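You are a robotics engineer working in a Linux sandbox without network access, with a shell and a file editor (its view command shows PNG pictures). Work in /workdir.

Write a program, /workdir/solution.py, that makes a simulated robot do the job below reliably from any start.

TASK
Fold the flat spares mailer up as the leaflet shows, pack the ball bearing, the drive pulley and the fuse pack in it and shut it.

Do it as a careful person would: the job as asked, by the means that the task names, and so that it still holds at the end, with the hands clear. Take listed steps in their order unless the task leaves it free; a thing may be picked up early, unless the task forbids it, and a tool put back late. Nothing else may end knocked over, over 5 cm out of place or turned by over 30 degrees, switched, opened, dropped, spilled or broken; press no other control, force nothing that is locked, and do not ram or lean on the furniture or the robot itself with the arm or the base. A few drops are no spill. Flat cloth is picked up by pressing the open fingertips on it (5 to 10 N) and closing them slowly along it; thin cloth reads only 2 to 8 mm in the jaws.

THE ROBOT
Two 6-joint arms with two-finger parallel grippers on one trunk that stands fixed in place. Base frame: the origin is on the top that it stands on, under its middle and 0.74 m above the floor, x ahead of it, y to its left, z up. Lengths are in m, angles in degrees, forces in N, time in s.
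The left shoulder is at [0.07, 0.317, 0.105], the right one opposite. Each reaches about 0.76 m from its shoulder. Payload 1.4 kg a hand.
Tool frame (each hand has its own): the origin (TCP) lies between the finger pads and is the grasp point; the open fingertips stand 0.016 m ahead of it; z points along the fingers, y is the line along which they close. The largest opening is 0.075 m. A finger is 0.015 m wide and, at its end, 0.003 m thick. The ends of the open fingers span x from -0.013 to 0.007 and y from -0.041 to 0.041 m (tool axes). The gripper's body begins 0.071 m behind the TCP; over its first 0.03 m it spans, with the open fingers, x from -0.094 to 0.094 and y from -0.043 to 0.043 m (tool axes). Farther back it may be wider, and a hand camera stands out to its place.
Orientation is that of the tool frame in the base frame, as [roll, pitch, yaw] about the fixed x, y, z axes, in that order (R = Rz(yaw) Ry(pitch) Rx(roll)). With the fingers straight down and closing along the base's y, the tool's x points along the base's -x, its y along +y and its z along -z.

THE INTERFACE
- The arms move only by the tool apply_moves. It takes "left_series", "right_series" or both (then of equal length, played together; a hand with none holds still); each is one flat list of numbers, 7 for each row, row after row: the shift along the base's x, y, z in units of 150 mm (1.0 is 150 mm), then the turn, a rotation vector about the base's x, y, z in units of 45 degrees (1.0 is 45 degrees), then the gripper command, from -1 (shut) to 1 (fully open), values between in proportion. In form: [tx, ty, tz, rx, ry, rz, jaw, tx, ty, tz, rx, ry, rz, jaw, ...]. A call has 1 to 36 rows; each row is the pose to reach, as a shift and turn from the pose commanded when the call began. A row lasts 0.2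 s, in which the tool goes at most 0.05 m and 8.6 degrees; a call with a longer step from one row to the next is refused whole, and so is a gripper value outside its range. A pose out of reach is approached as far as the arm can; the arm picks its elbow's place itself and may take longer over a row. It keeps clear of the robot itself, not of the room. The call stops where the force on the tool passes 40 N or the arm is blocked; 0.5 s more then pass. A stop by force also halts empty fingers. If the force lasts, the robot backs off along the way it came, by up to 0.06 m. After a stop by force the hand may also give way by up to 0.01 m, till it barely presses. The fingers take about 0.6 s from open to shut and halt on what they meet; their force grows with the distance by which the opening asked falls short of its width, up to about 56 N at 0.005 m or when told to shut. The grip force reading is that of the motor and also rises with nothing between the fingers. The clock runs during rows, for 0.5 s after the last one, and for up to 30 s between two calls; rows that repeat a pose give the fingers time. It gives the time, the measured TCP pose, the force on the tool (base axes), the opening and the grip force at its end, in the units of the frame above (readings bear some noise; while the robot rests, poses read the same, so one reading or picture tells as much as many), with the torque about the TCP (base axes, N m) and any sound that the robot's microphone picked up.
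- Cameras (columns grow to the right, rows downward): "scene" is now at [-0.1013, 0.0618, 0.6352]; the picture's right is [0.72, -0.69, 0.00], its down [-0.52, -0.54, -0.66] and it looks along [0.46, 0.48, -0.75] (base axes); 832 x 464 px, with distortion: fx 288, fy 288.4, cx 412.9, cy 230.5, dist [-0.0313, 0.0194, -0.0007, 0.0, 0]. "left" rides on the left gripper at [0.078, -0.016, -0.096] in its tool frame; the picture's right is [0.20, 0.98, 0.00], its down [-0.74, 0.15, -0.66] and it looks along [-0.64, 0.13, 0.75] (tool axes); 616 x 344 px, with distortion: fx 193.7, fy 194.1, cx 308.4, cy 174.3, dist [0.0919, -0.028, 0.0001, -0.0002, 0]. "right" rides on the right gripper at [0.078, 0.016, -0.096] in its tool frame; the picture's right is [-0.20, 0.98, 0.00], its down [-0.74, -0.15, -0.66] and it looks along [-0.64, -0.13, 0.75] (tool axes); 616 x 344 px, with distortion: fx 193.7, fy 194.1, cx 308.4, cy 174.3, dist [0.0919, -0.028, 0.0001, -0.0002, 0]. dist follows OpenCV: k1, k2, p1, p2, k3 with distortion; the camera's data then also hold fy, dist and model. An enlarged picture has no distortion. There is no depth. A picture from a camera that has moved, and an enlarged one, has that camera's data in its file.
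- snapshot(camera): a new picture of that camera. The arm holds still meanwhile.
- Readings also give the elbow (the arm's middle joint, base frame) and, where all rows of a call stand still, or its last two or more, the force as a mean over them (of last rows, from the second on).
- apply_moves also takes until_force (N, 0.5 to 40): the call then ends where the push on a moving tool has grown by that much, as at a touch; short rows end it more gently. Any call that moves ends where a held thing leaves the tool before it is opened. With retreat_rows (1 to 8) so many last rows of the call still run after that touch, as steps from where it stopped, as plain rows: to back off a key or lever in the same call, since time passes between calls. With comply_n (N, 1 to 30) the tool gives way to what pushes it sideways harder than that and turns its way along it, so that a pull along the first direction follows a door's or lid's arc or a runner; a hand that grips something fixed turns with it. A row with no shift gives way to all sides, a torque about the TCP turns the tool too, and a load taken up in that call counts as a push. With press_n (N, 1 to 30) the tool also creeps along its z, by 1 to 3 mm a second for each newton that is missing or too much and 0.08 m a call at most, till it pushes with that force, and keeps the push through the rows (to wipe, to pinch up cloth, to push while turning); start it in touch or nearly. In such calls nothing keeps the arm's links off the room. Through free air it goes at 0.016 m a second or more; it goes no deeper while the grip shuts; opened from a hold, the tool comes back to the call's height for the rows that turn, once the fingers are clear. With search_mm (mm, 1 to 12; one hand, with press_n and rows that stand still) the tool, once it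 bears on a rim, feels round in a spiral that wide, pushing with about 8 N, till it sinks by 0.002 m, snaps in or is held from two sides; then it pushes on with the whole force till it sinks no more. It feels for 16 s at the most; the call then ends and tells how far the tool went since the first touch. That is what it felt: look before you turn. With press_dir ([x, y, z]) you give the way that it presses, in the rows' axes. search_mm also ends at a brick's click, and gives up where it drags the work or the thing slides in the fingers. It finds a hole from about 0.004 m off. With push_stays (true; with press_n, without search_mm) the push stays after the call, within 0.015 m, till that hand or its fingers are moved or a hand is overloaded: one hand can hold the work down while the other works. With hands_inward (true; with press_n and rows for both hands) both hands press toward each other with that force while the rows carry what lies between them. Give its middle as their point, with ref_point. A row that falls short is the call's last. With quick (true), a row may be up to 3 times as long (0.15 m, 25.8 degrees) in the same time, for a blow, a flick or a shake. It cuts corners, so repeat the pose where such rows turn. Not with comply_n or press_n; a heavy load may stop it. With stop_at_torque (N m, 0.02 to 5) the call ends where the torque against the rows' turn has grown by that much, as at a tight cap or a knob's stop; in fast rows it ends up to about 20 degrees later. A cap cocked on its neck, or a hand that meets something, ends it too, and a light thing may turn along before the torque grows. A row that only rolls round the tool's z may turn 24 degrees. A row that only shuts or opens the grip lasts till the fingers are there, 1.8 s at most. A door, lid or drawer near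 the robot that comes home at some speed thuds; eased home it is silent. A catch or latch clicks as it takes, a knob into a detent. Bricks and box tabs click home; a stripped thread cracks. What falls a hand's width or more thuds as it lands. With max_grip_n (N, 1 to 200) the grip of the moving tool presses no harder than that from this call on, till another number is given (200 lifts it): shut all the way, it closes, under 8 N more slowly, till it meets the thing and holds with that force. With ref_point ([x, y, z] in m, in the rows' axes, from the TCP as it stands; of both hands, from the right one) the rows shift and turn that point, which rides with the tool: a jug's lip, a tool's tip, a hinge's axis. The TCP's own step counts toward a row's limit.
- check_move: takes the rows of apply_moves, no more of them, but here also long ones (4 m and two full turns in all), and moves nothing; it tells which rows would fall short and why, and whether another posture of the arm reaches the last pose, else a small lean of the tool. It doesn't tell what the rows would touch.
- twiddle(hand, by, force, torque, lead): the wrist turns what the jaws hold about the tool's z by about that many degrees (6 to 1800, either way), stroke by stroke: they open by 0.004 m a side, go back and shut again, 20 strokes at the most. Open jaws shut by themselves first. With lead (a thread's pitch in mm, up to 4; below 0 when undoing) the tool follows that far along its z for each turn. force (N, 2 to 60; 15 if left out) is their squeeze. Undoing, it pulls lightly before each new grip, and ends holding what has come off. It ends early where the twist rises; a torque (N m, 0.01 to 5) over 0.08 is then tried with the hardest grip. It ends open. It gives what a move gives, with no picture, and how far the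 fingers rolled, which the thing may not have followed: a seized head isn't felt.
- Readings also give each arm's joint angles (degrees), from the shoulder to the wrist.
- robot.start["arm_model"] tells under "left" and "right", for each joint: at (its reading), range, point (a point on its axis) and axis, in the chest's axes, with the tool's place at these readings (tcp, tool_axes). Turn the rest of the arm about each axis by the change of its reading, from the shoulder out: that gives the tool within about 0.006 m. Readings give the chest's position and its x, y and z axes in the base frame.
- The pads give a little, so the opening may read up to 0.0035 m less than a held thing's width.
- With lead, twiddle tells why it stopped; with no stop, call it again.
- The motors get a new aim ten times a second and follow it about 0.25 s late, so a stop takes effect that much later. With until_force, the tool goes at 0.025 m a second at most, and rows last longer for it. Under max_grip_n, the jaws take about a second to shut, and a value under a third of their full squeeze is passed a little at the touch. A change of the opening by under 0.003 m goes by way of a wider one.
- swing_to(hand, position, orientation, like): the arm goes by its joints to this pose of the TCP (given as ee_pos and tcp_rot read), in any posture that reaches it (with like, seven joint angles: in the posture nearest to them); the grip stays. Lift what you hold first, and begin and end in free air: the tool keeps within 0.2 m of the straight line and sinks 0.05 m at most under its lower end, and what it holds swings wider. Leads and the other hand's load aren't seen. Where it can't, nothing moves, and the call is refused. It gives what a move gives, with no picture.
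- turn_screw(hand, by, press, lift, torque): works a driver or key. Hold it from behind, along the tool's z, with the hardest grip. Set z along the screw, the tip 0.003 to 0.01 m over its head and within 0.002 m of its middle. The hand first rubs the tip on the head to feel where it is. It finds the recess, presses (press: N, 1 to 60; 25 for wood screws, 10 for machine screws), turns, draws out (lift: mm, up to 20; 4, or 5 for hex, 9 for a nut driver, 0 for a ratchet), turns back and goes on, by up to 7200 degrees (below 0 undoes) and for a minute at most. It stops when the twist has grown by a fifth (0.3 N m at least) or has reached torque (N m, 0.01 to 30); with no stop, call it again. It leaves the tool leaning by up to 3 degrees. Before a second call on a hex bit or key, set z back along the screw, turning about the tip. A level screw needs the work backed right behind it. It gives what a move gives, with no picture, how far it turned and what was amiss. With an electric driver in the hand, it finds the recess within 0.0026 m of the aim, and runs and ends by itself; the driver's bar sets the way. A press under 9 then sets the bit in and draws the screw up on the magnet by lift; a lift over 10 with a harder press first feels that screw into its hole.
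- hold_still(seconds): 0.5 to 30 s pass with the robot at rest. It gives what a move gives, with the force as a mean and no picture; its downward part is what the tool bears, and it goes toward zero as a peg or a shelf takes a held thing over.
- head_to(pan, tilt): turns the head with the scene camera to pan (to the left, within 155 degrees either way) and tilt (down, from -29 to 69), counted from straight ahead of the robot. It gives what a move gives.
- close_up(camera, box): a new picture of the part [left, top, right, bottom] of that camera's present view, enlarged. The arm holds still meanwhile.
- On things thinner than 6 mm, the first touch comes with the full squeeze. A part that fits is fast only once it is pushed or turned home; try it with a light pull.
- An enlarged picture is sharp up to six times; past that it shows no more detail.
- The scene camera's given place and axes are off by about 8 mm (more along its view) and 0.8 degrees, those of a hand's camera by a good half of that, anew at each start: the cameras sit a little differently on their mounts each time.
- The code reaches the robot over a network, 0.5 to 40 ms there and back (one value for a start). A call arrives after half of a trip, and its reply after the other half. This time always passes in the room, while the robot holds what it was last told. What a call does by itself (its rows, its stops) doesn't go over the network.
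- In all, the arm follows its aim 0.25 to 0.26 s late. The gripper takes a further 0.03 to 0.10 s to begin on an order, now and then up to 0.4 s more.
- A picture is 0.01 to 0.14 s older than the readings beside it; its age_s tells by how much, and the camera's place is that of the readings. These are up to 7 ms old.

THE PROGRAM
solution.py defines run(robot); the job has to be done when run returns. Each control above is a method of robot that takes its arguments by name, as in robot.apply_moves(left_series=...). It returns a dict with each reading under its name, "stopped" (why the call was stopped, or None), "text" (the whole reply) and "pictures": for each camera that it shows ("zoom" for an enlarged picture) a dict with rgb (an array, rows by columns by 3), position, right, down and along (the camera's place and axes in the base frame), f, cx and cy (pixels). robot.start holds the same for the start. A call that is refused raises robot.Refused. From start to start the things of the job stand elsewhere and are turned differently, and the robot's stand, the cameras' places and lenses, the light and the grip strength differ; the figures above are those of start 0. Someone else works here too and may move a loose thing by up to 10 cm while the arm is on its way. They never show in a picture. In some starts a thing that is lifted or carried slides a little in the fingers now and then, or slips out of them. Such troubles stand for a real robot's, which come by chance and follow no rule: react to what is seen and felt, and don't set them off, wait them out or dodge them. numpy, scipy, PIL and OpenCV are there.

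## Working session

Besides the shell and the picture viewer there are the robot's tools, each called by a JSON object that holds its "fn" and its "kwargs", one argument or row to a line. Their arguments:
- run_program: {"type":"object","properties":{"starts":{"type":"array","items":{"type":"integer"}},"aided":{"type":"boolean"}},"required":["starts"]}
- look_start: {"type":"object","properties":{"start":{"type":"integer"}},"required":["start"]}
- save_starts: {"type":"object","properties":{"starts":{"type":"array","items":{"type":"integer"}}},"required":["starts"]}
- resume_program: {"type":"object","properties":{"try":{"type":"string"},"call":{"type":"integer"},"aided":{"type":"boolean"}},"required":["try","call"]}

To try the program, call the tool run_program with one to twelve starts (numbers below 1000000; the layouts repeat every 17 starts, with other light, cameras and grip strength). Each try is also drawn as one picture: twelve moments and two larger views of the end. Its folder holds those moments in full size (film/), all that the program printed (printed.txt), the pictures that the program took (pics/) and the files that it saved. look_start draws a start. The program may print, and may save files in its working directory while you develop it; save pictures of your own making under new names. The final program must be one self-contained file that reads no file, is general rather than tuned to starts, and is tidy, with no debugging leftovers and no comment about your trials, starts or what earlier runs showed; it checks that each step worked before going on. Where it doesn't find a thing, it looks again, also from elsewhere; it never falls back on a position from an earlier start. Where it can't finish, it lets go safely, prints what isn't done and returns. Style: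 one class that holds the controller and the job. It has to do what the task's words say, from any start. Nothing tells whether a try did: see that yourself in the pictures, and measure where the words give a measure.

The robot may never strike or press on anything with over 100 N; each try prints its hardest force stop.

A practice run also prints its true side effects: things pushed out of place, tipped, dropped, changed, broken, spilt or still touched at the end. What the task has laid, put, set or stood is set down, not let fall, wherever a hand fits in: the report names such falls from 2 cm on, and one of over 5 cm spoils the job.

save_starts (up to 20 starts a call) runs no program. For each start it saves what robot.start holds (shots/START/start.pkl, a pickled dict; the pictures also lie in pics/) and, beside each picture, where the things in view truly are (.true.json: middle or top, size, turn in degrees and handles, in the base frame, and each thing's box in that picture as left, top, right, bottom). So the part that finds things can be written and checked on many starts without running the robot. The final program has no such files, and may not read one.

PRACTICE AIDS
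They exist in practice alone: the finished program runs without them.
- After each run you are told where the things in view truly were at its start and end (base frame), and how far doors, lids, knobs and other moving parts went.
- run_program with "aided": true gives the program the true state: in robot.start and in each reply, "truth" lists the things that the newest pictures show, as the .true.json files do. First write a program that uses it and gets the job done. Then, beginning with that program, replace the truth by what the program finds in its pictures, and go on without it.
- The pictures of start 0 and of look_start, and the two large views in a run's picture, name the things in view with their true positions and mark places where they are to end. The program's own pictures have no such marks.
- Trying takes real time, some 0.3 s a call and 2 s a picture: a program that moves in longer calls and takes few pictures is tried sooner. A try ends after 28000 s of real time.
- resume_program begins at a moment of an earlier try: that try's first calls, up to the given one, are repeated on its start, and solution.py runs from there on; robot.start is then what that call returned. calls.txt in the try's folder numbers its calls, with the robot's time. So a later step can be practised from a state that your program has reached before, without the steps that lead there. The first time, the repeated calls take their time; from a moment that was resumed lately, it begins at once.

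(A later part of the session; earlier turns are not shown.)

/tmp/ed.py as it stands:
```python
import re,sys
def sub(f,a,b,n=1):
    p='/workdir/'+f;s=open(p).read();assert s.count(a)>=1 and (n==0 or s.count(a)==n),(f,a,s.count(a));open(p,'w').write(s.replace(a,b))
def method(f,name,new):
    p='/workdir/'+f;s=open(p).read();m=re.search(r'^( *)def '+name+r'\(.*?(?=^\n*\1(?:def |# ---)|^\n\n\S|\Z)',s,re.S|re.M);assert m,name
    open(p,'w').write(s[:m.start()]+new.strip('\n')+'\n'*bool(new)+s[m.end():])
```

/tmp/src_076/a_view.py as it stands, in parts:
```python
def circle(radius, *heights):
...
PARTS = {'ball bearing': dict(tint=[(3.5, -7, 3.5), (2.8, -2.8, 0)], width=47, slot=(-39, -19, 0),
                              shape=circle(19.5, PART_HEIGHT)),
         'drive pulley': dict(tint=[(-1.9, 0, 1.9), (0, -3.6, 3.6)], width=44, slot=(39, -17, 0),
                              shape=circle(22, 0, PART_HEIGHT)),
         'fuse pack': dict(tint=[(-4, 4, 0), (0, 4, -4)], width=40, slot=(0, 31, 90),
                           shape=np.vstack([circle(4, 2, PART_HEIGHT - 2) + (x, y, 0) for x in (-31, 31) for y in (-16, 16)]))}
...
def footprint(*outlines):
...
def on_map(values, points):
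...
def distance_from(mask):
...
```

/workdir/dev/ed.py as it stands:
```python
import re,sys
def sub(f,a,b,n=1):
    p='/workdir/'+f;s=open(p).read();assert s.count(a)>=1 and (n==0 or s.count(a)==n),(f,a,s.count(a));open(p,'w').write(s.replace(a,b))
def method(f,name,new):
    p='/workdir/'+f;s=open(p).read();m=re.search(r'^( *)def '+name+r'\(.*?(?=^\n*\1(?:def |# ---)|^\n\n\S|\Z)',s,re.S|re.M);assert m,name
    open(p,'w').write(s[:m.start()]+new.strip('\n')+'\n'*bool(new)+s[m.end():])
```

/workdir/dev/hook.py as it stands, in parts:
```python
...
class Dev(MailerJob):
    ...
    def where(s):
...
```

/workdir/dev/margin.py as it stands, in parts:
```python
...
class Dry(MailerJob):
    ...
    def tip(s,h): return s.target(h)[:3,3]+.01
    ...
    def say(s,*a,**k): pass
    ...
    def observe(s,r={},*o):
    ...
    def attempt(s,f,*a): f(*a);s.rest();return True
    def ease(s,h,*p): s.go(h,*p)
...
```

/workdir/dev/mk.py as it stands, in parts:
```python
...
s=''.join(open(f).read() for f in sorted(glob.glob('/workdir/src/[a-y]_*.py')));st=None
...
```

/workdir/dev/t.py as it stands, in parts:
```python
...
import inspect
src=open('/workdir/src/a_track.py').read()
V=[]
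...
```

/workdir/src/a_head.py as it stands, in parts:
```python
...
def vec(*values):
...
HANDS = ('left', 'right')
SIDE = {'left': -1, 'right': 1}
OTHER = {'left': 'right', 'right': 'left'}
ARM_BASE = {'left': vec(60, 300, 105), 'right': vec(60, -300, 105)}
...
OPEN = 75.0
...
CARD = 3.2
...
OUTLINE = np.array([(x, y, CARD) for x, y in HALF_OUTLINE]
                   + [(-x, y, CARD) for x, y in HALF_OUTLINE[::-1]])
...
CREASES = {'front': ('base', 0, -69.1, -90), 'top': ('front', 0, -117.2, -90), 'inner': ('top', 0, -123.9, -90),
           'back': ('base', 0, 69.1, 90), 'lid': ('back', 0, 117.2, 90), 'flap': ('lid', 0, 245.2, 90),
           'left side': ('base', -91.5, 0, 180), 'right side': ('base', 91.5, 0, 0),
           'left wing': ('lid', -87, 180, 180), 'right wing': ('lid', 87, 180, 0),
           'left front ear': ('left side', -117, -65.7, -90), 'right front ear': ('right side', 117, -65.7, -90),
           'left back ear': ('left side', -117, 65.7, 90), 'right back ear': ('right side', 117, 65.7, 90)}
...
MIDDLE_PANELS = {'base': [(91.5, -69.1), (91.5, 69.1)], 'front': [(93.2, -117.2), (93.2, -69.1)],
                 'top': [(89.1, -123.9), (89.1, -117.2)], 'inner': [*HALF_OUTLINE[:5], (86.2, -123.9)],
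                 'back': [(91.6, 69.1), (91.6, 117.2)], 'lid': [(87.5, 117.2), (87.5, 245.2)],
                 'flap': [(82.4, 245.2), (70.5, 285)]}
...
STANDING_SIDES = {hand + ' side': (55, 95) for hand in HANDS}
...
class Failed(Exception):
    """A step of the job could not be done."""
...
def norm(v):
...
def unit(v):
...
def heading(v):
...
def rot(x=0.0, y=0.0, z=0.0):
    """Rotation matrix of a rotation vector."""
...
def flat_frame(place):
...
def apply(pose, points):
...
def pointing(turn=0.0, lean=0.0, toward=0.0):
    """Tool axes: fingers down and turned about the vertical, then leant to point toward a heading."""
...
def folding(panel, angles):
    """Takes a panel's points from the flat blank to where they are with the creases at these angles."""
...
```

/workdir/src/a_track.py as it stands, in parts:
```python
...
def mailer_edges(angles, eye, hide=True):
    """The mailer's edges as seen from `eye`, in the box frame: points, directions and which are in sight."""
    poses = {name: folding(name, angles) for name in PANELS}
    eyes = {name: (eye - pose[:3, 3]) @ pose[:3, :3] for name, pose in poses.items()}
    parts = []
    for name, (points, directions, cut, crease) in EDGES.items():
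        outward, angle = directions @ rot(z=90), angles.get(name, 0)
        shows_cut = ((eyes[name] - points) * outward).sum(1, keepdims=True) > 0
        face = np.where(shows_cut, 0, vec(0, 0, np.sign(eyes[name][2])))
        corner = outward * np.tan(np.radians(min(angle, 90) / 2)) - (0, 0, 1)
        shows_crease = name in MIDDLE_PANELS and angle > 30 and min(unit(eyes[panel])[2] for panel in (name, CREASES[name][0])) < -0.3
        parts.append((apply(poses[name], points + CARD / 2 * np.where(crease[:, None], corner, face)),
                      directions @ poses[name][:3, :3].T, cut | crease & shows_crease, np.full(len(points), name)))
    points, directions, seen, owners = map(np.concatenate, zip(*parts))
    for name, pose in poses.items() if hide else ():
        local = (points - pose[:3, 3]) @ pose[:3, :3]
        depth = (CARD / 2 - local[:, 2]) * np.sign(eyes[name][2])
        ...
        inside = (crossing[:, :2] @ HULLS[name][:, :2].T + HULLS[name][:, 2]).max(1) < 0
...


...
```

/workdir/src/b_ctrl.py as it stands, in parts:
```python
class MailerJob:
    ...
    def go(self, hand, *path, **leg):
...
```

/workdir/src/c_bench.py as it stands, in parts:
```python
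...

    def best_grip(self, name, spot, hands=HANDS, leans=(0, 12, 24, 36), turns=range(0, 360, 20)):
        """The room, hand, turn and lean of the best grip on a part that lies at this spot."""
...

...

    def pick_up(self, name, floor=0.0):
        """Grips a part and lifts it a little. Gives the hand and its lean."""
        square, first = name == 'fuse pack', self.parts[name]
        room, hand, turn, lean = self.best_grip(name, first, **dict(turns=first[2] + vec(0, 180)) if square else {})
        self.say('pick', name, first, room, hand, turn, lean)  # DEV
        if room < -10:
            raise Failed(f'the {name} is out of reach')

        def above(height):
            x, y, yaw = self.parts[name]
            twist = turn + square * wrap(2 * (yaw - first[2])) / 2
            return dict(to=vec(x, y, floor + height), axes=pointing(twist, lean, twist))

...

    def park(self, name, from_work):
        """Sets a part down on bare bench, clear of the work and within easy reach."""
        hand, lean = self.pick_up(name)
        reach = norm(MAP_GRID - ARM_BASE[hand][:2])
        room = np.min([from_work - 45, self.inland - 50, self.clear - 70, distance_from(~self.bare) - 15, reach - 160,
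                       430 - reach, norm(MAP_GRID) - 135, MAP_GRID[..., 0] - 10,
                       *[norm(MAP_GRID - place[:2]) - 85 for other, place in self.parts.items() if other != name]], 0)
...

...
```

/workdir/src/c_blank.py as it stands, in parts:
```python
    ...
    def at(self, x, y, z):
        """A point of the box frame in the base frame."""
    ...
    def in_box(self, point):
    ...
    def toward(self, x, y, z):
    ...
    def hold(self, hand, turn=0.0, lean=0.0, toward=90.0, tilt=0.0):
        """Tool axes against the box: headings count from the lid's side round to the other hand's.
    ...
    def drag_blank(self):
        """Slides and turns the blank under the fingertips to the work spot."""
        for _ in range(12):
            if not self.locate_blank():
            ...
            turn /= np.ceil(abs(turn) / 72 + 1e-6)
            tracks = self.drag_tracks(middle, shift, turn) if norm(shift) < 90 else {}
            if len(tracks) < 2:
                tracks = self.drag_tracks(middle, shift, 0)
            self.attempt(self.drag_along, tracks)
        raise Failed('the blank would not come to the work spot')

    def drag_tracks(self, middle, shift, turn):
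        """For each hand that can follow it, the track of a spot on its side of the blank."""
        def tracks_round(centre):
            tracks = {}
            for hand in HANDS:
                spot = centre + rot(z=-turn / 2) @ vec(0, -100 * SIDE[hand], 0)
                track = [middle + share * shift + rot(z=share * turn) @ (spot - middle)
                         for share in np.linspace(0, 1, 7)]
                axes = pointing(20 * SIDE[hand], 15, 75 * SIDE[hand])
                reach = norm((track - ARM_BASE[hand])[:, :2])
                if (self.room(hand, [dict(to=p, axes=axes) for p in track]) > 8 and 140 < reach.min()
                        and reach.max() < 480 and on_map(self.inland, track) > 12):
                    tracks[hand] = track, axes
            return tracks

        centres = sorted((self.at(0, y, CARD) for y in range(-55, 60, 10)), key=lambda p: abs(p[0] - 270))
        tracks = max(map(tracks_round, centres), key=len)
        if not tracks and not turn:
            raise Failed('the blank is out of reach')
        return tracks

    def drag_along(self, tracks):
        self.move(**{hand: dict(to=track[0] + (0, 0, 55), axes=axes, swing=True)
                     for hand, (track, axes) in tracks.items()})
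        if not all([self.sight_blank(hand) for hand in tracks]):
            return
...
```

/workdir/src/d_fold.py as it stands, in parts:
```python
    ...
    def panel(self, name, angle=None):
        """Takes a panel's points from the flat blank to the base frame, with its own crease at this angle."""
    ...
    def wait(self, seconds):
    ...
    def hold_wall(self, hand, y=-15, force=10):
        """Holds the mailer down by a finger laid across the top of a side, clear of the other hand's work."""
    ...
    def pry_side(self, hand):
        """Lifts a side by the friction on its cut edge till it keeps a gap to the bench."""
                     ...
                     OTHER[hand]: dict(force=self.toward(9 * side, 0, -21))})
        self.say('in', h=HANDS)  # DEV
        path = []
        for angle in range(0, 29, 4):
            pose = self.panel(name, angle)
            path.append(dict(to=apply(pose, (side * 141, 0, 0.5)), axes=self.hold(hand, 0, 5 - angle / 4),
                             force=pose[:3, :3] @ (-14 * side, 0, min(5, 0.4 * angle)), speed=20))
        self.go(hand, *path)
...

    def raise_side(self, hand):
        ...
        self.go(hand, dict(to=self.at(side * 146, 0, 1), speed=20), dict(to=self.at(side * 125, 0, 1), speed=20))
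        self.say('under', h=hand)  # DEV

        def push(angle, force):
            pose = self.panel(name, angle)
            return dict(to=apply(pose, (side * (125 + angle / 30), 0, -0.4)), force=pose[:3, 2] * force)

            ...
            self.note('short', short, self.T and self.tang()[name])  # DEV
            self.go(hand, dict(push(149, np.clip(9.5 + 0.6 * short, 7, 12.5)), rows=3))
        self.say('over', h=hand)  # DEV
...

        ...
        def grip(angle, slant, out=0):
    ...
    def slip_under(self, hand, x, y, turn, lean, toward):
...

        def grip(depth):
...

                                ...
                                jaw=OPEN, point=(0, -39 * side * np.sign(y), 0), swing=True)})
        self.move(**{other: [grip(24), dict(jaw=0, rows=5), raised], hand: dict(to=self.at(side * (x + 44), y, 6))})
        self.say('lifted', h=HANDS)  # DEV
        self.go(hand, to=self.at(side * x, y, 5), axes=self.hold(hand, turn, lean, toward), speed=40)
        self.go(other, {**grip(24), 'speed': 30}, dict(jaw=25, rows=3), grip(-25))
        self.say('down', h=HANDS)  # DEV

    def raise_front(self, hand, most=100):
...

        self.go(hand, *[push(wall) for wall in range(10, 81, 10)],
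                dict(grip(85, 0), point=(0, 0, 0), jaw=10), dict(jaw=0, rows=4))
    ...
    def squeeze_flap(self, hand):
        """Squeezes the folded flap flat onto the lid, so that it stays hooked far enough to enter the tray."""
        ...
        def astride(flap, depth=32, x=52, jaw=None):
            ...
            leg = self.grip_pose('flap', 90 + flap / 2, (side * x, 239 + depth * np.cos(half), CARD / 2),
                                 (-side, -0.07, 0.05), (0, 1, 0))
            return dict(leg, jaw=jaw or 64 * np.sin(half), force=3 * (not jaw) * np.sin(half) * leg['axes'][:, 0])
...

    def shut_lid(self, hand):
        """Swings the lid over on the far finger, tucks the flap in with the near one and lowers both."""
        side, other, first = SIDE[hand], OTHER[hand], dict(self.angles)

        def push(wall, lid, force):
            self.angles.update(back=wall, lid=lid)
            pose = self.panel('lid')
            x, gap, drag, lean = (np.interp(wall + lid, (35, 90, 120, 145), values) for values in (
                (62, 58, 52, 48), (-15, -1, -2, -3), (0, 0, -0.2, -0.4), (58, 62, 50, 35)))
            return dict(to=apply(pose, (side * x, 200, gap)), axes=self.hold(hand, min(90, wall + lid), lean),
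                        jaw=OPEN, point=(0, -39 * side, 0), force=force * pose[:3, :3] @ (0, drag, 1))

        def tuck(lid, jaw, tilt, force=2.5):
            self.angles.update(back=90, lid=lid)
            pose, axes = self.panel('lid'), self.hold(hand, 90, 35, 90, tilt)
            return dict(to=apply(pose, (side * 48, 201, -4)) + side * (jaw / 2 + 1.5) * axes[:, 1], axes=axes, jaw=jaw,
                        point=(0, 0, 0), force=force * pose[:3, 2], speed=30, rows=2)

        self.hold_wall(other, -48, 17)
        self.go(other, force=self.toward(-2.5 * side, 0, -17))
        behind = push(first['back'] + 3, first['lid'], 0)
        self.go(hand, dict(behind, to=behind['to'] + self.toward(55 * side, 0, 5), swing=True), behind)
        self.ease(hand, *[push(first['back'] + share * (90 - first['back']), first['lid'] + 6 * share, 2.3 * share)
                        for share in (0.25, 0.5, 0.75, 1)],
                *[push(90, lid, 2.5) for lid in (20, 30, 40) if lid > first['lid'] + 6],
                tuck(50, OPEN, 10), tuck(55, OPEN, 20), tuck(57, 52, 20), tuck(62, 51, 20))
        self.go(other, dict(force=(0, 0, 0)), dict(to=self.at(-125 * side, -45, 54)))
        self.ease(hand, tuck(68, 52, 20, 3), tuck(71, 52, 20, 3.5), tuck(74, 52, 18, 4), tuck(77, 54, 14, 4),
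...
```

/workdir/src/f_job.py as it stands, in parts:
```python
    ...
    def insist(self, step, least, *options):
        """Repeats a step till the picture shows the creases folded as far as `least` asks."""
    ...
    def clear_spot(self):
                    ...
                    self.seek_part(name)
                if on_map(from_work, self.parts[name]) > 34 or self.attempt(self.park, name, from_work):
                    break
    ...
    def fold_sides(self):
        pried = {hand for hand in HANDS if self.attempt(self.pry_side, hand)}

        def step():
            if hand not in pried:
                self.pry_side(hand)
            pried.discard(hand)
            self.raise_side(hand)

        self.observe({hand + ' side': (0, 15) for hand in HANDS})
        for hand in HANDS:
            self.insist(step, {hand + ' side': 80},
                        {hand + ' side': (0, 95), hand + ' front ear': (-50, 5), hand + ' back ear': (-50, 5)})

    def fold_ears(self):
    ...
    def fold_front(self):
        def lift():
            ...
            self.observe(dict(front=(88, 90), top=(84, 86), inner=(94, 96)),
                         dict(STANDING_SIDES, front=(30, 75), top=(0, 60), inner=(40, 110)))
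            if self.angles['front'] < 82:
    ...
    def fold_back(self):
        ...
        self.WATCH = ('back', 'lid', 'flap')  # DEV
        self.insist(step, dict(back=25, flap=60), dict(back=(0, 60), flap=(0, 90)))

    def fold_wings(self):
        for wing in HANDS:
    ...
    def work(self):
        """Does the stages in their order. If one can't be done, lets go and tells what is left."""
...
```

View /workdir/view/a.png

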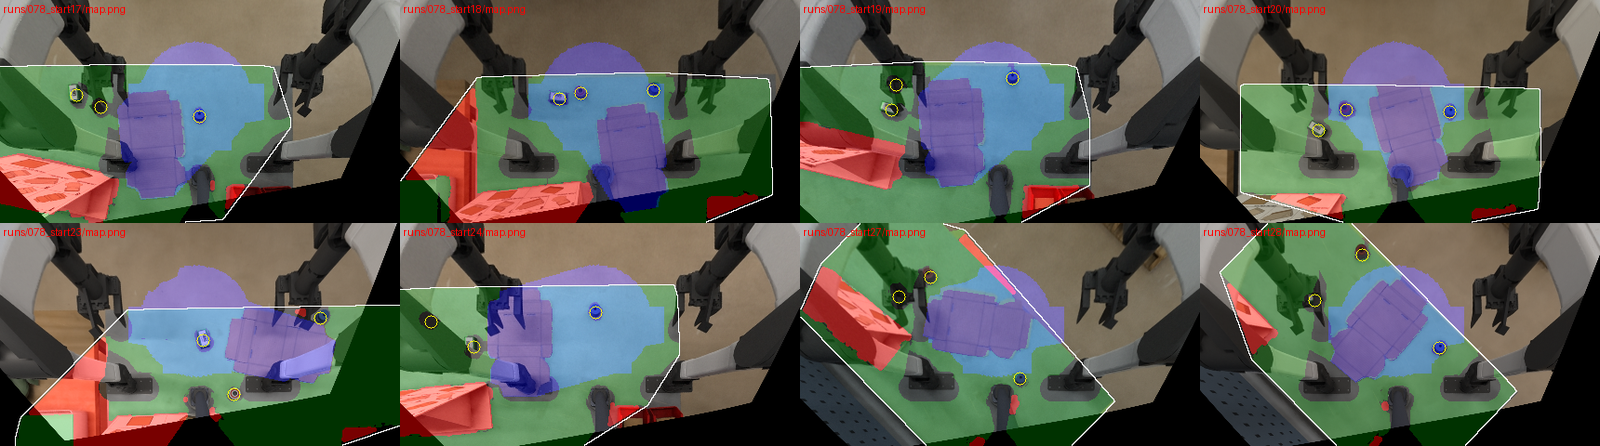

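```bash
cd /workdir; cat > /tmp/e1.py <<'E'
exec(open('/workdir/dev/ed.py').read())
f='src/a_track.py'
sub(f,'''        face = np.where(shows_cut, 0, vec(0, 0, np.sign(eyes[name][2])))
        corner = outward * np.tan(np.radians(min(angle, 90) / 2)) - (0, 0, 1)
        shows_crease = name in MIDDLE_PANELS and angle > 30 and min(unit(eyes[panel])[2] for panel in (name, CREASES[name][0])) < -0.3
        parts.append((apply(poses[name], points + CARD / 2 * np.where(crease[:, None], corner, face)),
                      directions @ poses[name][:3, :3].T, cut | crease & shows_crease, np.full(len(points), name)))
''','''        face = np.where(shows_cut | crease[:, None], 0, vec(0, 0, np.sign(eyes[name][2]) * CARD / 2))
        shows_crease = (name in MIDDLE_PANELS and angle > 30
                        and min(unit(eyes[panel])[2] for panel in (name, CREASES[name][0])) < -0.3)
        parts.append((apply(poses[name], points + face), directions @ poses[name][:3, :3].T,
                      cut | crease & shows_crease, np.full(len(points), name)))
''')
f='src/c_blank.py'
method(f,'drag_tracks','''
    def drag_tracks(self, middle, shift, turn):
        """For each hand that can follow it, the track of a spot on its side of the blank."""
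        on_card = distance_from(~footprint(apply(flat_frame(self.place), OUTLINE)))

        def tracks_round(centre, span):
            tracks = {}
            for hand in HANDS:
                spot = centre + rot(z=-turn / 2) @ vec(0, -span * SIDE[hand], 0)
                track = [middle + share * shift + rot(z=share * turn) @ (spot - middle)
                         for share in np.linspace(0, 1, 7)]
                axes = pointing(20 * SIDE[hand], 15, 75 * SIDE[hand])
                reach = norm((track - ARM_BASE[hand])[:, :2])
                if (on_map(on_card, spot) > 14 and on_map(self.inland, track) > 20 and 140 < reach.min()
                        and reach.max() < 480 and self.room(hand, [dict(to=p, axes=axes) for p in track]) > 8):
                    tracks[hand] = track, axes
            return tracks

        grips = sorted(((self.at(x, y, CARD), span, abs(x)) for x in (-40, 0, 40) for y in range(-55, 200, 15)
                        for span in (100, 80)), key=lambda grip: abs(grip[0][0] - 270) - 3 * grip[1] + grip[2])
        tracks = max((tracks_round(*grip[:2]) for grip in grips), key=len)
        if not tracks and not turn:
            raise Failed('the blank is out of reach')
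        return tracks
''')
sub(f,'''            tracks = self.drag_tracks(middle, shift, turn) if norm(shift) < 90 else {}
            if len(tracks) < 2:
                tracks = self.drag_tracks(middle, shift, 0)
''','''            for share in (1, 0.5, 0) if norm(shift) < 90 else (0,):
                tracks = self.drag_tracks(middle, shift, share * turn)
                if len(tracks) == 2:
                    break
''')
sub(f,"for _ in range(12):","for _ in range(16):")
f='src/d_fold.py'
sub(f,'''        self.say('under', h=hand)  # DEV
''','''        self.say('under', h=hand)  # DEV
        if side * self.in_box(self.tip(hand))[0] > 135:
            raise Failed(f'the finger did not get under the {name}')
''')
sub(f,"7, 12.5)","7, 11.5)")
sub(f,"hand: dict(to=self.at(side * (x + 44), y, 6))})","hand: dict(to=self.at(side * (x + 44), y, 15))})")
sub(f,'''        self.go(hand, to=self.at(side * x, y, 5), axes=self.hold(hand, turn, lean, toward), speed=40)
''','''        self.go(hand, dict(to=self.at(side * x, y, 15), axes=self.hold(hand, turn, lean, toward), speed=40),
                dict(to=self.at(side * x, y, 7), speed=20))
''')
sub(f,"for wall in range(10, 81, 10)]","for wall in range(20, 81, 10)]")
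method(f,'shut_lid','''
    def shut_lid(self, hand):
        """Swings the lid over and down with the far finger, so that wings and flap slide into the tray."""
        side, other, first = SIDE[hand], OTHER[hand], dict(self.angles)

        def push(wall, lid, force):
            self.angles.update(back=wall, lid=lid)
            pose = self.panel('lid')
            x, gap, drag, lean, tilt = (np.interp(wall + lid, (35, 90, 120, 140, 160, 172), values) for values in (
                (62, 58, 52, 48, 48, 48), (-15, -1, -2, -4, -4, -4), (0, 0, -0.2, -0.2, 0.15, 0),
                (58, 62, 50, 35, 35, 35), (0, 0, 0, 10, 10, 0)))
            return dict(to=apply(pose, (side * x, 200, gap)), axes=self.hold(hand, min(90, wall + lid), lean, 90, tilt),
                        jaw=OPEN, point=(0, -39 * side, 0), force=force * pose[:3, :3] @ (0, drag, 1))

        self.hold_wall(other, -48, 17)
        self.go(other, force=self.toward(-2.5 * side, 0, -17))
        behind = push(first['back'] - 1, first['lid'], 0)
        self.go(hand, dict(behind, to=behind['to'] + self.toward(55 * side, 0, 5), swing=True), behind)
        self.ease(hand, *[push(first['back'] + share * (90 - first['back']), first['lid'] + 6 * share, 2.3 * share)
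                          for share in (0.25, 0.5, 0.75, 1)],
                  *[push(90, lid, 2.5) for lid in (20, 30, 40, 48, 55, 62) if lid > first['lid'] + 6])
        self.go(other, dict(force=(0, 0, 0)), dict(to=self.at(-125 * side, -45, 54)))
        self.ease(hand, push(89, 68, 3), push(89, 74, 3.5), push(90, 80, 4.5), push(90, 87, 4.5))
        self.wait(8)
        self.say('low', h=hand)  # DEV
        self.go(hand, *self.lift(hand, 125))
''')
sub(f,"(0, 0, -0.2, -0.2, 0.15, 0)","(0, 0, -0.2, -0.2, -0.2, 0)")
f='src/c_bench.py'
sub(f,'''    def pick_up(self, name, floor=0.0):
        """Grips a part and lifts it a little. Gives the hand and its lean."""
        square, first = name == 'fuse pack', self.parts[name]
        room, hand, turn, lean = self.best_grip(name, first, **dict(turns=first[2] + vec(0, 180)) if square else {})
        self.say('pick', name, first, room, hand, turn, lean)  # DEV
        if room < -10:
            raise Failed(f'the {name} is out of reach')
''','''    def pick_up(self, name, floor=0.0):
        """Grips a part, upright if it can, and lifts it a little. Gives the hand and its lean."""
        square, first = name == 'fuse pack', self.parts[name]
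        turns = first[2] + vec(0, 180) if square else range(0, 360, 20)
        room, hand, turn, lean = self.best_grip(name, first, HANDS, [0], turns)
        if room < 12:
            room, hand, turn, lean = self.best_grip(name, first, HANDS, (0, 12, 24, 36), turns)
        self.say('pick', name, first, room, hand, turn, lean)  # DEV
        if room < -10:
            raise Failed(f'the {name} is out of reach')
''')
sub(f,"hands=HANDS, leans=(0, 12, 24, 36), turns","hands, leans, turns")
sub(f,'''    def park(self, name, from_work):
        """Sets a part down on bare bench, clear of the work and within easy reach."""
        hand, lean = self.pick_up(name)
''','''    def park(self, name, hand, lean, from_work):
        """Sets the held part down on bare bench, clear of the work and within easy reach."""
''')
sub(f,"430 - reach,","350 - reach,")
sub(f,'''        hand, lean = self.pick_up(name)
        x, y, turn = PARTS[name]['slot']
        axes = self.hold(hand, turn, lean, turn)
''','''        """Sets a part into the tray. A leaning hand doesn't fit in, so it only brings the part nearer."""
        hand, lean = self.pick_up(name)
        if lean:
            return self.park(name, hand, lean, distance_from(footprint(apply(flat_frame(self.place), circle(190, 0)))))
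        x, y, turn = PARTS[name]['slot']
        axes = self.hold(hand, turn)
''')
f='src/f_job.py'
sub(f,"if on_map(from_work, self.parts[name]) > 34 or self.attempt(self.park, name, from_work):","if (on_map(from_work, self.parts[name]) > 34\n                        or self.attempt(lambda: self.park(name, *self.pick_up(name), from_work))):")
sub(f,'''        pried = {hand for hand in HANDS if self.attempt(self.pry_side, hand)}

        def step():
            if hand not in pried:
                self.pry_side(hand)
            pried.discard(hand)
            self.raise_side(hand)

        self.observe({hand + ' side': (0, 15) for hand in HANDS})
''','''        def step():
            if self.angles[hand + ' side'] < (20 if hand in tried else 5):
                self.pry_side(hand)
            tried.add(hand)
            self.raise_side(hand)

        tried = set()
        for hand in HANDS:
            self.attempt(self.pry_side, hand)
        self.observe({hand + ' side': (0, 15) for hand in HANDS})
''')
sub(f,"dict(STANDING_SIDES, front=(30, 75), top=(0, 60), inner=(40, 110)))","dict(STANDING_SIDES, front=(30, 60), top=(0, 35), inner=(40, 80)))")
sub(f,'''dict(back=(0, 60), flap=(0, 90)))
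''','''dict(back=(0, 60), flap=(0, 90)))
        self.insist(lambda: self.squeeze_flap('right'), dict(flap=96), dict(back=(20, 60), flap=(60, 108)))
''')
E
python3 /tmp/e1.py; grep -h "^  obs.* ls=[0-9+-]* rs=[0-9+-]*$" runs/078*/say.txt | awk '{print $(NF-1),$NF}' | tr '\n' ';'; grep -B12 -m1 "rests" runs/078_start19/say.txt | grep -E "pried|held| in " | cut -c1-150
cat > dev/x.py <<'E'


ONCE=False
def main(s):
    s.FROM=5;s.work();s.where()
E
python3 dev/margin.py dev/all.py 280,15,-90 2>&1 | tail -1;Q=1 python3 dev/mk.py dev/x.py 078_start17 375
```

```text
[184] in l:[-139.9 -2.6 1.5] F[-18 -5 3] o75 r:[77.1 -2. 3.2] F[12 2 26] o0 | 283,13,2,-89,0
[185] pried l:[-135.6 -3.1 25.2] F[-21 -5 1] o75 | 283,13,2,-89,0 ls=28
[186] held l:[-134.7 -3.1 27.1] F[-19 -6 1] o75 | 283,13,2,-89,0 ls=30
[197] in l:[-77.2 -1.9 4.9] F[-9 1 25] o0 r:[144.1 0.9 -0.3] F[20 -6 0] o75 | 283,13,2,-89,0 ls=13
[198] pried r:[45.6 21.4 27.5] F[6 -5 -2] o75 | 283,13,2,-89,0
[199] held r:[45.6 21.1 28.2] F[6 -5 -2] o75 | 282,11,2,-89,0
280,15,-90 t=718 _ears.foldear:l6(j6) _ears.foldear:r7(j-6) front.slipund:r7(j3) _back.rest:r0(j5) _back.squeeze:r0(j5)
```

```bash
cd /workdir; cat > /tmp/e1.py <<'E'
exec(open('/workdir/dev/ed.py').read())
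f='src/d_fold.py'
sub(f,"(-side, -0.07, 0.05)","(-side, (flap - 250) / 1000, 0.05)")
sub(f,'''        self.say('in', h=HANDS)  # DEV
''','''        self.say('in', h=HANDS)  # DEV
        for lift in (-0.5, 1, 2):
            if side * self.in_box(self.tip(hand))[0] > 142.7:
                self.go(hand, force=self.toward(-14 * side, 0, lift), rows=2)
                self.say('unstick', h=hand)  # DEV
''')
E
python3 /tmp/e1.py; grep -h "] in l" runs/078*/say.txt | sed 's/[][]/ /g' | awk '{if($4<-100)printf "%s,%s ",$4,$6; else printf "%s,%s ",$13,$15}'; python3 dev/margin.py dev/all.py 280,15,-90 2>&1 | tail -1;Q=1 python3 dev/mk.py dev/x.py 078_start17 375
```

```text
-142.1,1.2 142.3,0.4 -141.,0.8 144.1,0.8 -139.9,1.5 144.1,-0.3 141.9,-0.6 -141.,1.6 146.,-0.6 -141.9,0.7 142.5,-1.4 -142.3,0.9 143.6,-0.3 -141.8,1. 142.2,-0.6 280,15,-90 t=719 _ears.foldear:l6(j6) _ears.foldear:r7(j-6) front.slipund:r7(j3) _back.rest:r4(j5) _back.squeeze:r4(j5)
```

{"fn": "resume_program", "kwargs": {
  "try": "078_start17",
  "call": 375,
  "aided": true
}}

```text
start 17: the program ran to its end; ended at 1497 s after 212 calls; force stops 0; side effects: none; picture: runs/080_start17/film.png
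truly, at the start (base frame, m): flat spares mailer middle [0.2, 0.208, 0.002], turned 95.0 degrees; ball bearing middle [0.303, 0.433, 0.009], turned 164.0 degrees; flat spares mailer inside top [0.198, 0.208, 0.003], turned 95.0 degrees; drive pulley middle [0.269, 0.004, 0.009], turned 158.0 degrees; fuse pack middle [0.357, 0.532, 0.009], turned -174.0 degrees; leaflet middle [-0.041, 0.591, 0.133], turned 78.0 degrees; flat spares mailer right side middle [0.19, 0.323, 0.002], turned to 0.0 degrees (shut 90.0, open 0.0); flat spares mailer right back ear middle [0.098, 0.315, 0.002], turned to 0.0 degrees (shut 90.0, open 0.0); flat spares mailer right front ear middle [0.284, 0.331, 0.002], turned to -0.0 degrees (shut 90.0, open 0.0); flat spares mailer right lid wing middle [0.007, 0.297, 0.002], turned to 0.0 degrees (shut 90.0, open 0.0); flat spares mailer back wall middle [0.107, 0.2, 0.002], turned to -0.0 degrees (shut 90.0, open 0.0); flat spares mailer front wall middle [0.293, 0.216, 0.002], turned to -0.0 degrees (shut 90.0, open 0.0); flat spares mailer wall top middle [0.32, 0.218, 0.002], turned to -0.0 degrees (shut 90.0, open 0.0); flat spares mailer inner wall middle [0.347, 0.221, 0.002], turned to -0.0 degrees (shut 90.0, open 0.0); flat spares mailer lid middle [0.019, 0.192, 0.002], turned to -0.0 degrees (shut 90.0, open 0.0); flat spares mailer left front ear middle [0.304, 0.101, 0.002], turned to -0.0 degrees (shut 90.0, open 0.0)
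truly, at the end (base frame, m): flat spares mailer middle [0.217, 0.043, 0.002], turned -111.0 degrees; ball bearing middle [0.219, 0.086, 0.012], turned 123.0 degrees; flat spares mailer inside top [0.219, 0.043, 0.003], turned -111.0 degrees; drive pulley middle [0.198, 0.009, 0.012], turned 119.0 degrees; fuse pack middle [0.254, 0.033, 0.012], turned 74.0 degrees; flat spares mailer left side middle [0.25, 0.129, 0.026], turned to 89.1 degrees (shut 90.0, open 0.0); flat spares mailer left lid wing middle [0.326, 0.098, 0.1], turned to 81.8 degrees (shut 90.0, open 0.0); flat spares mailer left front ear middle [0.178, 0.125, 0.026], turned to 89.6 degrees (shut 90.0, open 0.0); flat spares mailer right lid wing middle [0.262, -0.069, 0.1], turned to 82.8 degrees (shut 90.0, open 0.0); flat spares mailer left back ear middle [0.301, 0.081, 0.026], turned to 92.1 degrees (shut 90.0, open 0.0); flat spares mailer right back ear middle [0.255, -0.04, 0.026], turned to 91.6 degrees (shut 90.0, open 0.0); flat spares mailer wall top middle [0.155, 0.067, 0.05], turned to 88.0 degrees (shut 90.0, open 0.0); flat spares mailer inner wall middle [0.159, 0.065, 0.026], turned to 91.2 degrees (shut 90.0, open 0.0); flat spares mailer front wall middle [0.152, 0.068, 0.026], turned to 89.4 degrees (shut 90.0, open 0.0); flat spares mailer right side middle [0.185, -0.042, 0.026], turned to 89.6 degrees (shut 90.0, open 0.0); flat spares mailer lid flap middle [0.289, 0.016, 0.158], turned to 97.3 degrees (shut 90.0, open 0.0)
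truly, parts that move: flat spares mailer right side turns from 90 (shut) to 0 (open) degrees: 0 at the start, 0 to 89.7 on the way, 89.6 at the end; flat spares mailer right back ear turns from 90 (shut) to 0 (open) degrees: 0 at the start, 0 to 109.9 on the way, 91.6 at the end; flat spares mailer right front ear turns from 90 (shut) to 0 (open) degrees: -0 at the start, -0 to 89.6 on the way, 89.6 at the end; flat spares mailer right lid wing turns from 90 (shut) to 0 (open) degrees: 0 at the start, 0 to 145.2 on the way, 82.8 at the end; flat spares mailer back wall turns from 90 (shut) to 0 (open) degrees: -0 at the start, -0 to 71.9 on the way, 43.1 at the end; flat spares mailer front wall turns from 90 (shut) to 0 (open) degrees: -0 at the start, -0 to 89.4 on the way, 89.4 at the end; flat spares mailer wall top turns from 90 (shut) to 0 (open) degrees: -0 at the start, -0 to 88.8 on the way, 88 at the end; flat spares mailer inner wall turns from 90 (shut) to 0 (open) degrees: -0 at the start, -0 to 91.2 on the way, 91.2 at the end
again 513 shut
again 532 shut
again 559 shut
Stopped: the lid does not stay shut. Not done: shutting the lid.
```

```bash
cd /workdir; grep -E "obs|pinched|TROUB|OK" runs/080*/say.txt | head -12 | cut -c1-130;  grep -A14 "OK 7" runs/080*/say.txt | sed 's/ ;[0-9]* / ; /g;s/\.[0-9]\b//g'| cut -c1-600
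```

```text
obs387 [267.3 21.2 -91.5] err[ 0.4 0. -0.1] 205 0.99 back=41-3 flap=104+1
[387] OK 5 fold_back | 283,27,2,-91,0 bw=41 l=-1 lf=104
[389] pinched -0.1 l:[-104.1 152.5 82.9] F[-1 -2 3] o3 | 280,22,2,-91,0 bw=36 llw=21 l=5
obs394 [269.4 19.7 -90.4] err[ 0.2 0.4 -0.1] 209 0.99 back=36-1 lw=68-1
[396] pinched -0.1 r:[105.5 159.6 80.] F[1 -5 2] o2 | 283,29,4,-90,2 llw=68 l=3 rlw=22
obs401 [266.5 15.5 -90.9] err[ 0.3 -0.3 -0. ] 209 0.99 back=35-1 rw=68-0
[404] pinched -0.2 r:[-85.1 131.3 69.6] F[-2 0 1] o2 | 282,18,6,-89,4 bw=34 llw=95 l=0 rbe=92 rlw=68
obs410 [270.7 19.8 -89.7] err[ 0. -0.3 0. ] 206 0.98 back=33-1 lw=86-1
[413] pinched -0.2 l:[85.4 133.2 67.] F[2 0 1] o2 | 288,28,6,-92,3 bw=32 lbe=92 llw=86 l=-1 rlw=95
obs419 [277.5 19.7 -91.3] err[ 0.2 -0.4 0.1] 205 0.99 back=33-2 rw=86-1
[419] OK 6 fold_wings | 293,25,2,-91,0 bw=33 l=-1 rlw=86
obs423 [263.9 14. -90.1] err[ 0. -0.5 -0. ] 206 0.99
[490] OK 7 pack | 278,20,2,-90,0
[503] 61,163,89 F-1,8,1 48/1/103/90/89 ; 61,128,112 F-0,7,1 63/2/103/90/89 ; 59,89,126 F0,7,2 79/4/103/90/89 ; 57,56,128 F-1,8,-0 90/10/103/90/89 ; 56,44,125 F2,3,-4 90/19/103/90/89 ; 56,32,119 F2,1,-3 91/29/103/90/89 ; 54,19,112 F-2,8,2 91/40/103/90/89 ; 51,8,105 F-1,3,4 91/50/103/90/89 ; 51,3,98 F-1,4,3 90/56/103/90/89 ; 50,0,90 F-3,5,4 90/62/103/90/89 ; | 276,18,2,-91,0 bw=90 llw=88 l=62
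[508] 51,-1,83 F-2,5,4 90/68/103/90/89 ; 50,-5,72 F-2,0,3 91/76/103/90/89 ; 51,-7,60 F1,-4,-1 91/86/103/90/89 ; 52,-10,52 F-3,-0,6 91/92/103/90/89 ; | 275,18,2,-92,0 bw=91 l=92 lf=103 rlw=88
[509] low r:[53 -14. 50] F[-1 0 4] o75 | 275,18,2,-92,0 l=93
obs513 [259 12 -92] err[ 0 -0 0. ] 128 0.98 back=52+43 lid=56+28 flap=103-9
obs513 [257 12 -92] err[-1 -0 0] 137 1.00 back=52+3 lid=56-4 flap=103-1
obs513 [260 12 -92] err[ 1 0 -0] 80 0.83 back=52+4 lid=56-20 flap=103-18
[513] AGAIN shut | 275,18,2,-92,0 bw=52 lbe=88 llw=86 l=56 rbe=88 rlw=86
[521] 52,56,121 F1,2,-1 59/58/103/90/90 ; 51,43,119 F-2,7,2 63/61/103/90/90 ; 50,41,118 F-1,7,3 64/61/103/90/90 ; 50,39,117 F0,8,6 65/60/103/90/90 ; 50,38,117 F2,8,8 65/60/103/90/90 ; | 268,16,2,-96,0 bw=65 l=60 rbe=100 wt=88
[526] 48,43,109 F1,6,9 67/60/103/90/90 ; 46,47,103 F1,1,10 68/59/103/90/90 ; 44,52,95 F4,2,7 68/59/103/90/90 ; 41,57,88 F2,2,12 68/59/103/90/90 ; | 254,26,1,-101,0 bw=68 lbe=104 l=59 rbe=107
[527] low r:[39 26 85] F[2 2 11] o75 | 253,27,2,-101,0 bw=72 l=58 rbe=110
obs531 [ 231 9 -103] err[26 -9 -0. ] 69 0.85 back=49+37 lid=55+18 flap=103-31
obs531 [ 288 -0 -103] err[ 83 -19 0] 58 0.92 back=49+33 lid=55+15 flap=103-33
obs531 [ 223 15 -103] err[18 -3 0] 42 0.79 back=49+2 lid=55-12 flap=103-17
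obs532 [ 295 -2 -103] err[ 90 -21 -0] 49 0.97 back=49+42 lid=55+15 flap=103-2
```

```bash
cd /workdir
cat > /tmp/e1.py <<'E'
exec(open('/workdir/dev/ed.py').read())
f='src/d_fold.py'
method(f,'squeeze_flap','')
s=open('/workdir/'+f).read();open('/workdir/'+f,'w').write(s.replace('\n\n\n    def','\n\n    def'))
sub('src/f_job.py',"        self.insist(lambda: self.squeeze_flap('right'), dict(flap=96), dict(back=(20, 60), flap=(60, 108)))\n","")
method(f,'shut_lid','''
    def shut_lid(self, hand):
        """Swings the lid over on the far finger, tucks the flap in with the near one and lowers both."""
        side, other, first = SIDE[hand], OTHER[hand], dict(self.angles)

        def push(wall, lid, force):
            self.angles.update(back=wall, lid=lid)
            pose = self.panel('lid')
            x, gap, drag, lean = (np.interp(wall + lid, (35, 90, 120, 140), values) for values in (
                (62, 58, 52, 48), (-15, -1, -2, -3), (0, 0, -0.2, -0.3), (58, 62, 50, 35)))
            return dict(to=apply(pose, (side * x, 200, gap)), axes=self.hold(hand, min(90, wall + lid), lean),
                        jaw=OPEN, point=(0, -39 * side, 0), force=force * pose[:3, :3] @ (0, drag, 1))

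        def tuck(lid, flap, force, reach=30, spare=0):
            self.angles.update(back=90, lid=lid, flap=flap)
            far = apply(folding('lid', self.angles), (side * 48, 201, -3))
            near = apply(folding('flap', self.angles), (side * 48, 245.2 + reach, 0))
            jaw = min(OPEN, norm(far - near) + spare)
            return dict(to=self.at(*(far + unit(near - far) * jaw / 2)), jaw=jaw, point=(0, 0, 0), speed=30, rows=2,
                        axes=self.hold(hand, 90, 35, 90, heading((far - near)[1:])), force=force * self.panel('lid')[:3, 2])

        self.hold_wall(other, -48, 17)
        self.go(other, force=self.toward(-2.5 * side, 0, -17))
        behind = push(first['back'] + 1, first['lid'], 0)
        self.go(hand, dict(behind, to=behind['to'] + self.toward(55 * side, 0, 5), swing=True), behind)
        self.ease(hand, *[push(first['back'] + share * (90 - first['back']), first['lid'] + 6 * share, 2.3 * share)
                          for share in (0.25, 0.5, 0.75, 1)],
                  *[push(90, lid, 2.5) for lid in (20, 30, 40, 50) if lid > first['lid'] + 6])
        self.ease(hand, tuck(59, 80, 2.5, spare=20), tuck(60, 82, 2.5), tuck(61, 95, 2.5), tuck(62, 108, 2.5))
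        self.go(other, dict(force=(0, 0, 0)), dict(to=self.at(-125 * side, -45, 54)))
        self.ease(hand, tuck(67, 108, 3), tuck(71, 107, 3.5, 27), tuck(75, 104, 4, 22), tuck(78, 100, 4, 17),
                  tuck(80, 92, 4.5, 10, 30), tuck(83, 90, 4.5, 4, 30), tuck(87, 90, 4.5, 0, 30))
        self.wait(8)
        self.say('low', h=hand)  # DEV
        self.go(hand, *self.lift(hand, 125))
''')
E
python3 /tmp/e1.py; cat > dev/x.py <<'E'


def main(s):
    s.FROM=8;s.work()
E
cat > dev/t.py <<'E'
exec(open('/workdir/dev/env.py').read())
for l,f,r in((59,80,30),(60,82,30),(61,95,30),(62,108,30),(67,108,30),(71,107,27),(75,104,22),(78,100,17),(80,92,10),(83,90,4),(87,90,0)):
    a=dict(back=90,lid=l,flap=f);far=apply(folding('lid',a),(48,201,-3));near=apply(folding('flap',a),(48,245.2+r,0));print(l,f,near[1:],round(norm(far-near)),round(heading((far-near)[1:])),end=' | ')
E
python3 dev/t.py
cat > dev/sh.sh <<'E'
grep -vE "^\[[0-9]*\] (62|6[0-9]|7[0-9]),1[67]" /workdir/runs/$1*/say.txt | sed 's/ ;[0-9]* / ; /g;s/\.[0-9]\b//g;s#/[89][0-9]/[89][0-9] ;# ;#g;s/; the commanded.*//'| cut -c1-${W:-420} | head -${N:-12}
E
chmod +x dev/sh.sh; Q=1 python3 dev/mk.py dev/x.py 078_start17 475
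```

```text
59 80 [-61.5  94. ] 61 3 | 60 82 [-61.5  91. ] 60 4 | 61 95 [-56.5  85. ] 55 10 | 62 108 [-50.7  80.5] 50 15 | 67 108 [-52.9  70. ] 50 20 | 71 107 [-54.5  64.4] 49 20 | 75 104 [-56.5  60.9] 48 18 | 78 100 [-58.3  59.4] 48 15 | 80 92 [-59.9  62.2] 48 8 | 83 90 [-60.   61.5] 47 4 | 87 90 [-60.3  56.5] 46 3 | 
```

{"fn": "resume_program", "kwargs": {
  "try": "078_start17",
  "call": 475,
  "aided": true
}}

```text
start 17: the program ran to its end; ended at 1201 s after 30 calls; force stops 0; side effects: none; picture: runs/081_start17/film.png
truly, at the start (base frame, m): flat spares mailer middle [0.2, 0.208, 0.002], turned 95.0 degrees; ball bearing middle [0.303, 0.433, 0.009], turned 164.0 degrees; flat spares mailer inside top [0.198, 0.208, 0.003], turned 95.0 degrees; drive pulley middle [0.269, 0.004, 0.009], turned 158.0 degrees; fuse pack middle [0.357, 0.532, 0.009], turned -174.0 degrees; leaflet middle [-0.041, 0.591, 0.133], turned 78.0 degrees; flat spares mailer right side middle [0.19, 0.323, 0.002], turned to 0.0 degrees (shut 90.0, open 0.0); flat spares mailer right back ear middle [0.098, 0.315, 0.002], turned to 0.0 degrees (shut 90.0, open 0.0); flat spares mailer right front ear middle [0.284, 0.331, 0.002], turned to -0.0 degrees (shut 90.0, open 0.0); flat spares mailer right lid wing middle [0.007, 0.297, 0.002], turned to 0.0 degrees (shut 90.0, open 0.0); flat spares mailer back wall middle [0.107, 0.2, 0.002], turned to -0.0 degrees (shut 90.0, open 0.0); flat spares mailer front wall middle [0.293, 0.216, 0.002], turned to -0.0 degrees (shut 90.0, open 0.0); flat spares mailer wall top middle [0.32, 0.218, 0.002], turned to -0.0 degrees (shut 90.0, open 0.0); flat spares mailer inner wall middle [0.347, 0.221, 0.002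], turned to -0.0 degrees (shut 90.0, open 0.0); flat spares mailer lid middle [0.019, 0.192, 0.002], turned to -0.0 degrees (shut 90.0, open 0.0); flat spares mailer left front ear middle [0.304, 0.101, 0.002], turned to -0.0 degrees (shut 90.0, open 0.0)
truly, at the end (base frame, m): flat spares mailer middle [0.264, 0.015, 0.002], turned -97.0 degrees; ball bearing middle [0.255, 0.056, 0.012], turned 138.0 degrees; flat spares mailer inside top [0.266, 0.015, 0.003], turned -97.0 degrees; drive pulley middle [0.25, -0.022, 0.012], turned 132.0 degrees; fuse pack middle [0.301, 0.015, 0.012], turned 84.0 degrees; flat spares mailer right lid wing middle [0.321, -0.08, 0.101], turned to 87.6 degrees (shut 90.0, open 0.0); flat spares mailer left side middle [0.275, 0.106, 0.026], turned to 89.9 degrees (shut 90.0, open 0.0); flat spares mailer left lid wing middle [0.342, 0.094, 0.101], turned to 86.4 degrees (shut 90.0, open 0.0); flat spares mailer right side middle [0.253, -0.076, 0.026], turned to 89.1 degrees (shut 90.0, open 0.0); flat spares mailer left front ear middle [0.206, 0.084, 0.026], turned to 89.6 degrees (shut 90.0, open 0.0); flat spares mailer right back ear middle [0.323, -0.057, 0.026], turned to 88.0 degrees (shut 90.0, open 0.0); flat spares mailer left back ear middle [0.337, 0.071, 0.026], turned to 89.3 degrees (shut 90.0, open 0.0); flat spares mailer wall top middle [0.198, 0.023, 0.05], turned to 88.4 degrees (shut 90.0, open 0.0); flat spares mailer lid flap middle [0.317, 0.009, 0.163], turned to 80.9 degrees (shut 90.0, open 0.0); flat spares mailer front wall middle [0.195, 0.023, 0.026], turned to 89.4 degrees (shut 90.0, open 0.0); flat spares mailer lid middle [0.349, 0.005, 0.102], turned to 50.9 degrees (shut 90.0, open 0.0)
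truly, parts that move: flat spares mailer right side turns from 90 (shut) to 0 (open) degrees: 0 at the start, 0 to 89.2 on the way, 89.1 at the end; flat spares mailer right back ear turns from 90 (shut) to 0 (open) degrees: 0 at the start, 0 to 92.1 on the way, 88 at the end; flat spares mailer right front ear turns from 90 (shut) to 0 (open) degrees: -0 at the start, -0 to 89.6 on the way, 89.6 at the end; flat spares mailer right lid wing turns from 90 (shut) to 0 (open) degrees: 0 at the start, 0 to 147.5 on the way, 87.6 at the end; flat spares mailer back wall turns from 90 (shut) to 0 (open) degrees: -0 at the start, -0 to 77.8 on the way, 51.1 at the end; flat spares mailer front wall turns from 90 (shut) to 0 (open) degrees: -0 at the start, -0 to 89.4 on the way, 89.4 at the end; flat spares mailer wall top turns from 90 (shut) to 0 (open) degrees: -0 at the start, -0 to 88.8 on the way, 88.4 at the end; flat spares mailer inner wall turns from 90 (shut) to 0 (open) degrees: -0 at the start, -0 to -0 on the way, -0 at the end
again 503 shut
Stopped: once. Not done: shutting the lid.
```

```bash
cd /workdir; dev/sh.sh 081
```

```text
[490] 51,-36,94 F-2,6,3 90/57/80 ; 52,-34,91 F-3,3,5 90/61/82 ; 51,-34,89 F-2,4,5 91/62/94 ; 49,-31,87 F-3,3,6 90/62/107 ; | 274,18,2,-91,0 l=62 lf=107
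[498] 51,-37,72 F-3,4,2 91/72/100 ; 51,-38,67 F-2,3,4 91/75/99 ; 51,-38,60 F3,-4,1 90/82/95 ; 51,-38,59 F3,-4,1 89/85/93 ; 50,-27,61 F2,-4,1 88/80/95 ; 50,-32,57 F2,-2,-1 91/84/95 ; 49,-32,57 F-0,0,9 91/85/94 ; | 265,15,2,-96,0 bw=91 l=85 lf=94 rbe=90
[499] low r:[49 -47 56] F[1 0 8] o75 | 265,15,2,-96,0
obs503 [248 9 -96] err[ 0 -0 0. ] 127 0.93 back=51+34 lid=51+23 flap=81+3
obs503 [250 9 -96] err[2. 0 0] 132 1.00 back=51-9 lid=51+9 flap=81-1
obs503 [249 9 -96] err[1. 0 0] 61 0.84 back=51-1 lid=51-16 flap=81+4
[503] AGAIN shut | 264,15,2,-97,0 bw=51 lbe=89 llw=86 l=51 lf=81 rbe=88
[503] FAILED once | 264,15,2,-97,0
[505] end t= 1201 | 264,15,2,-97,0
```

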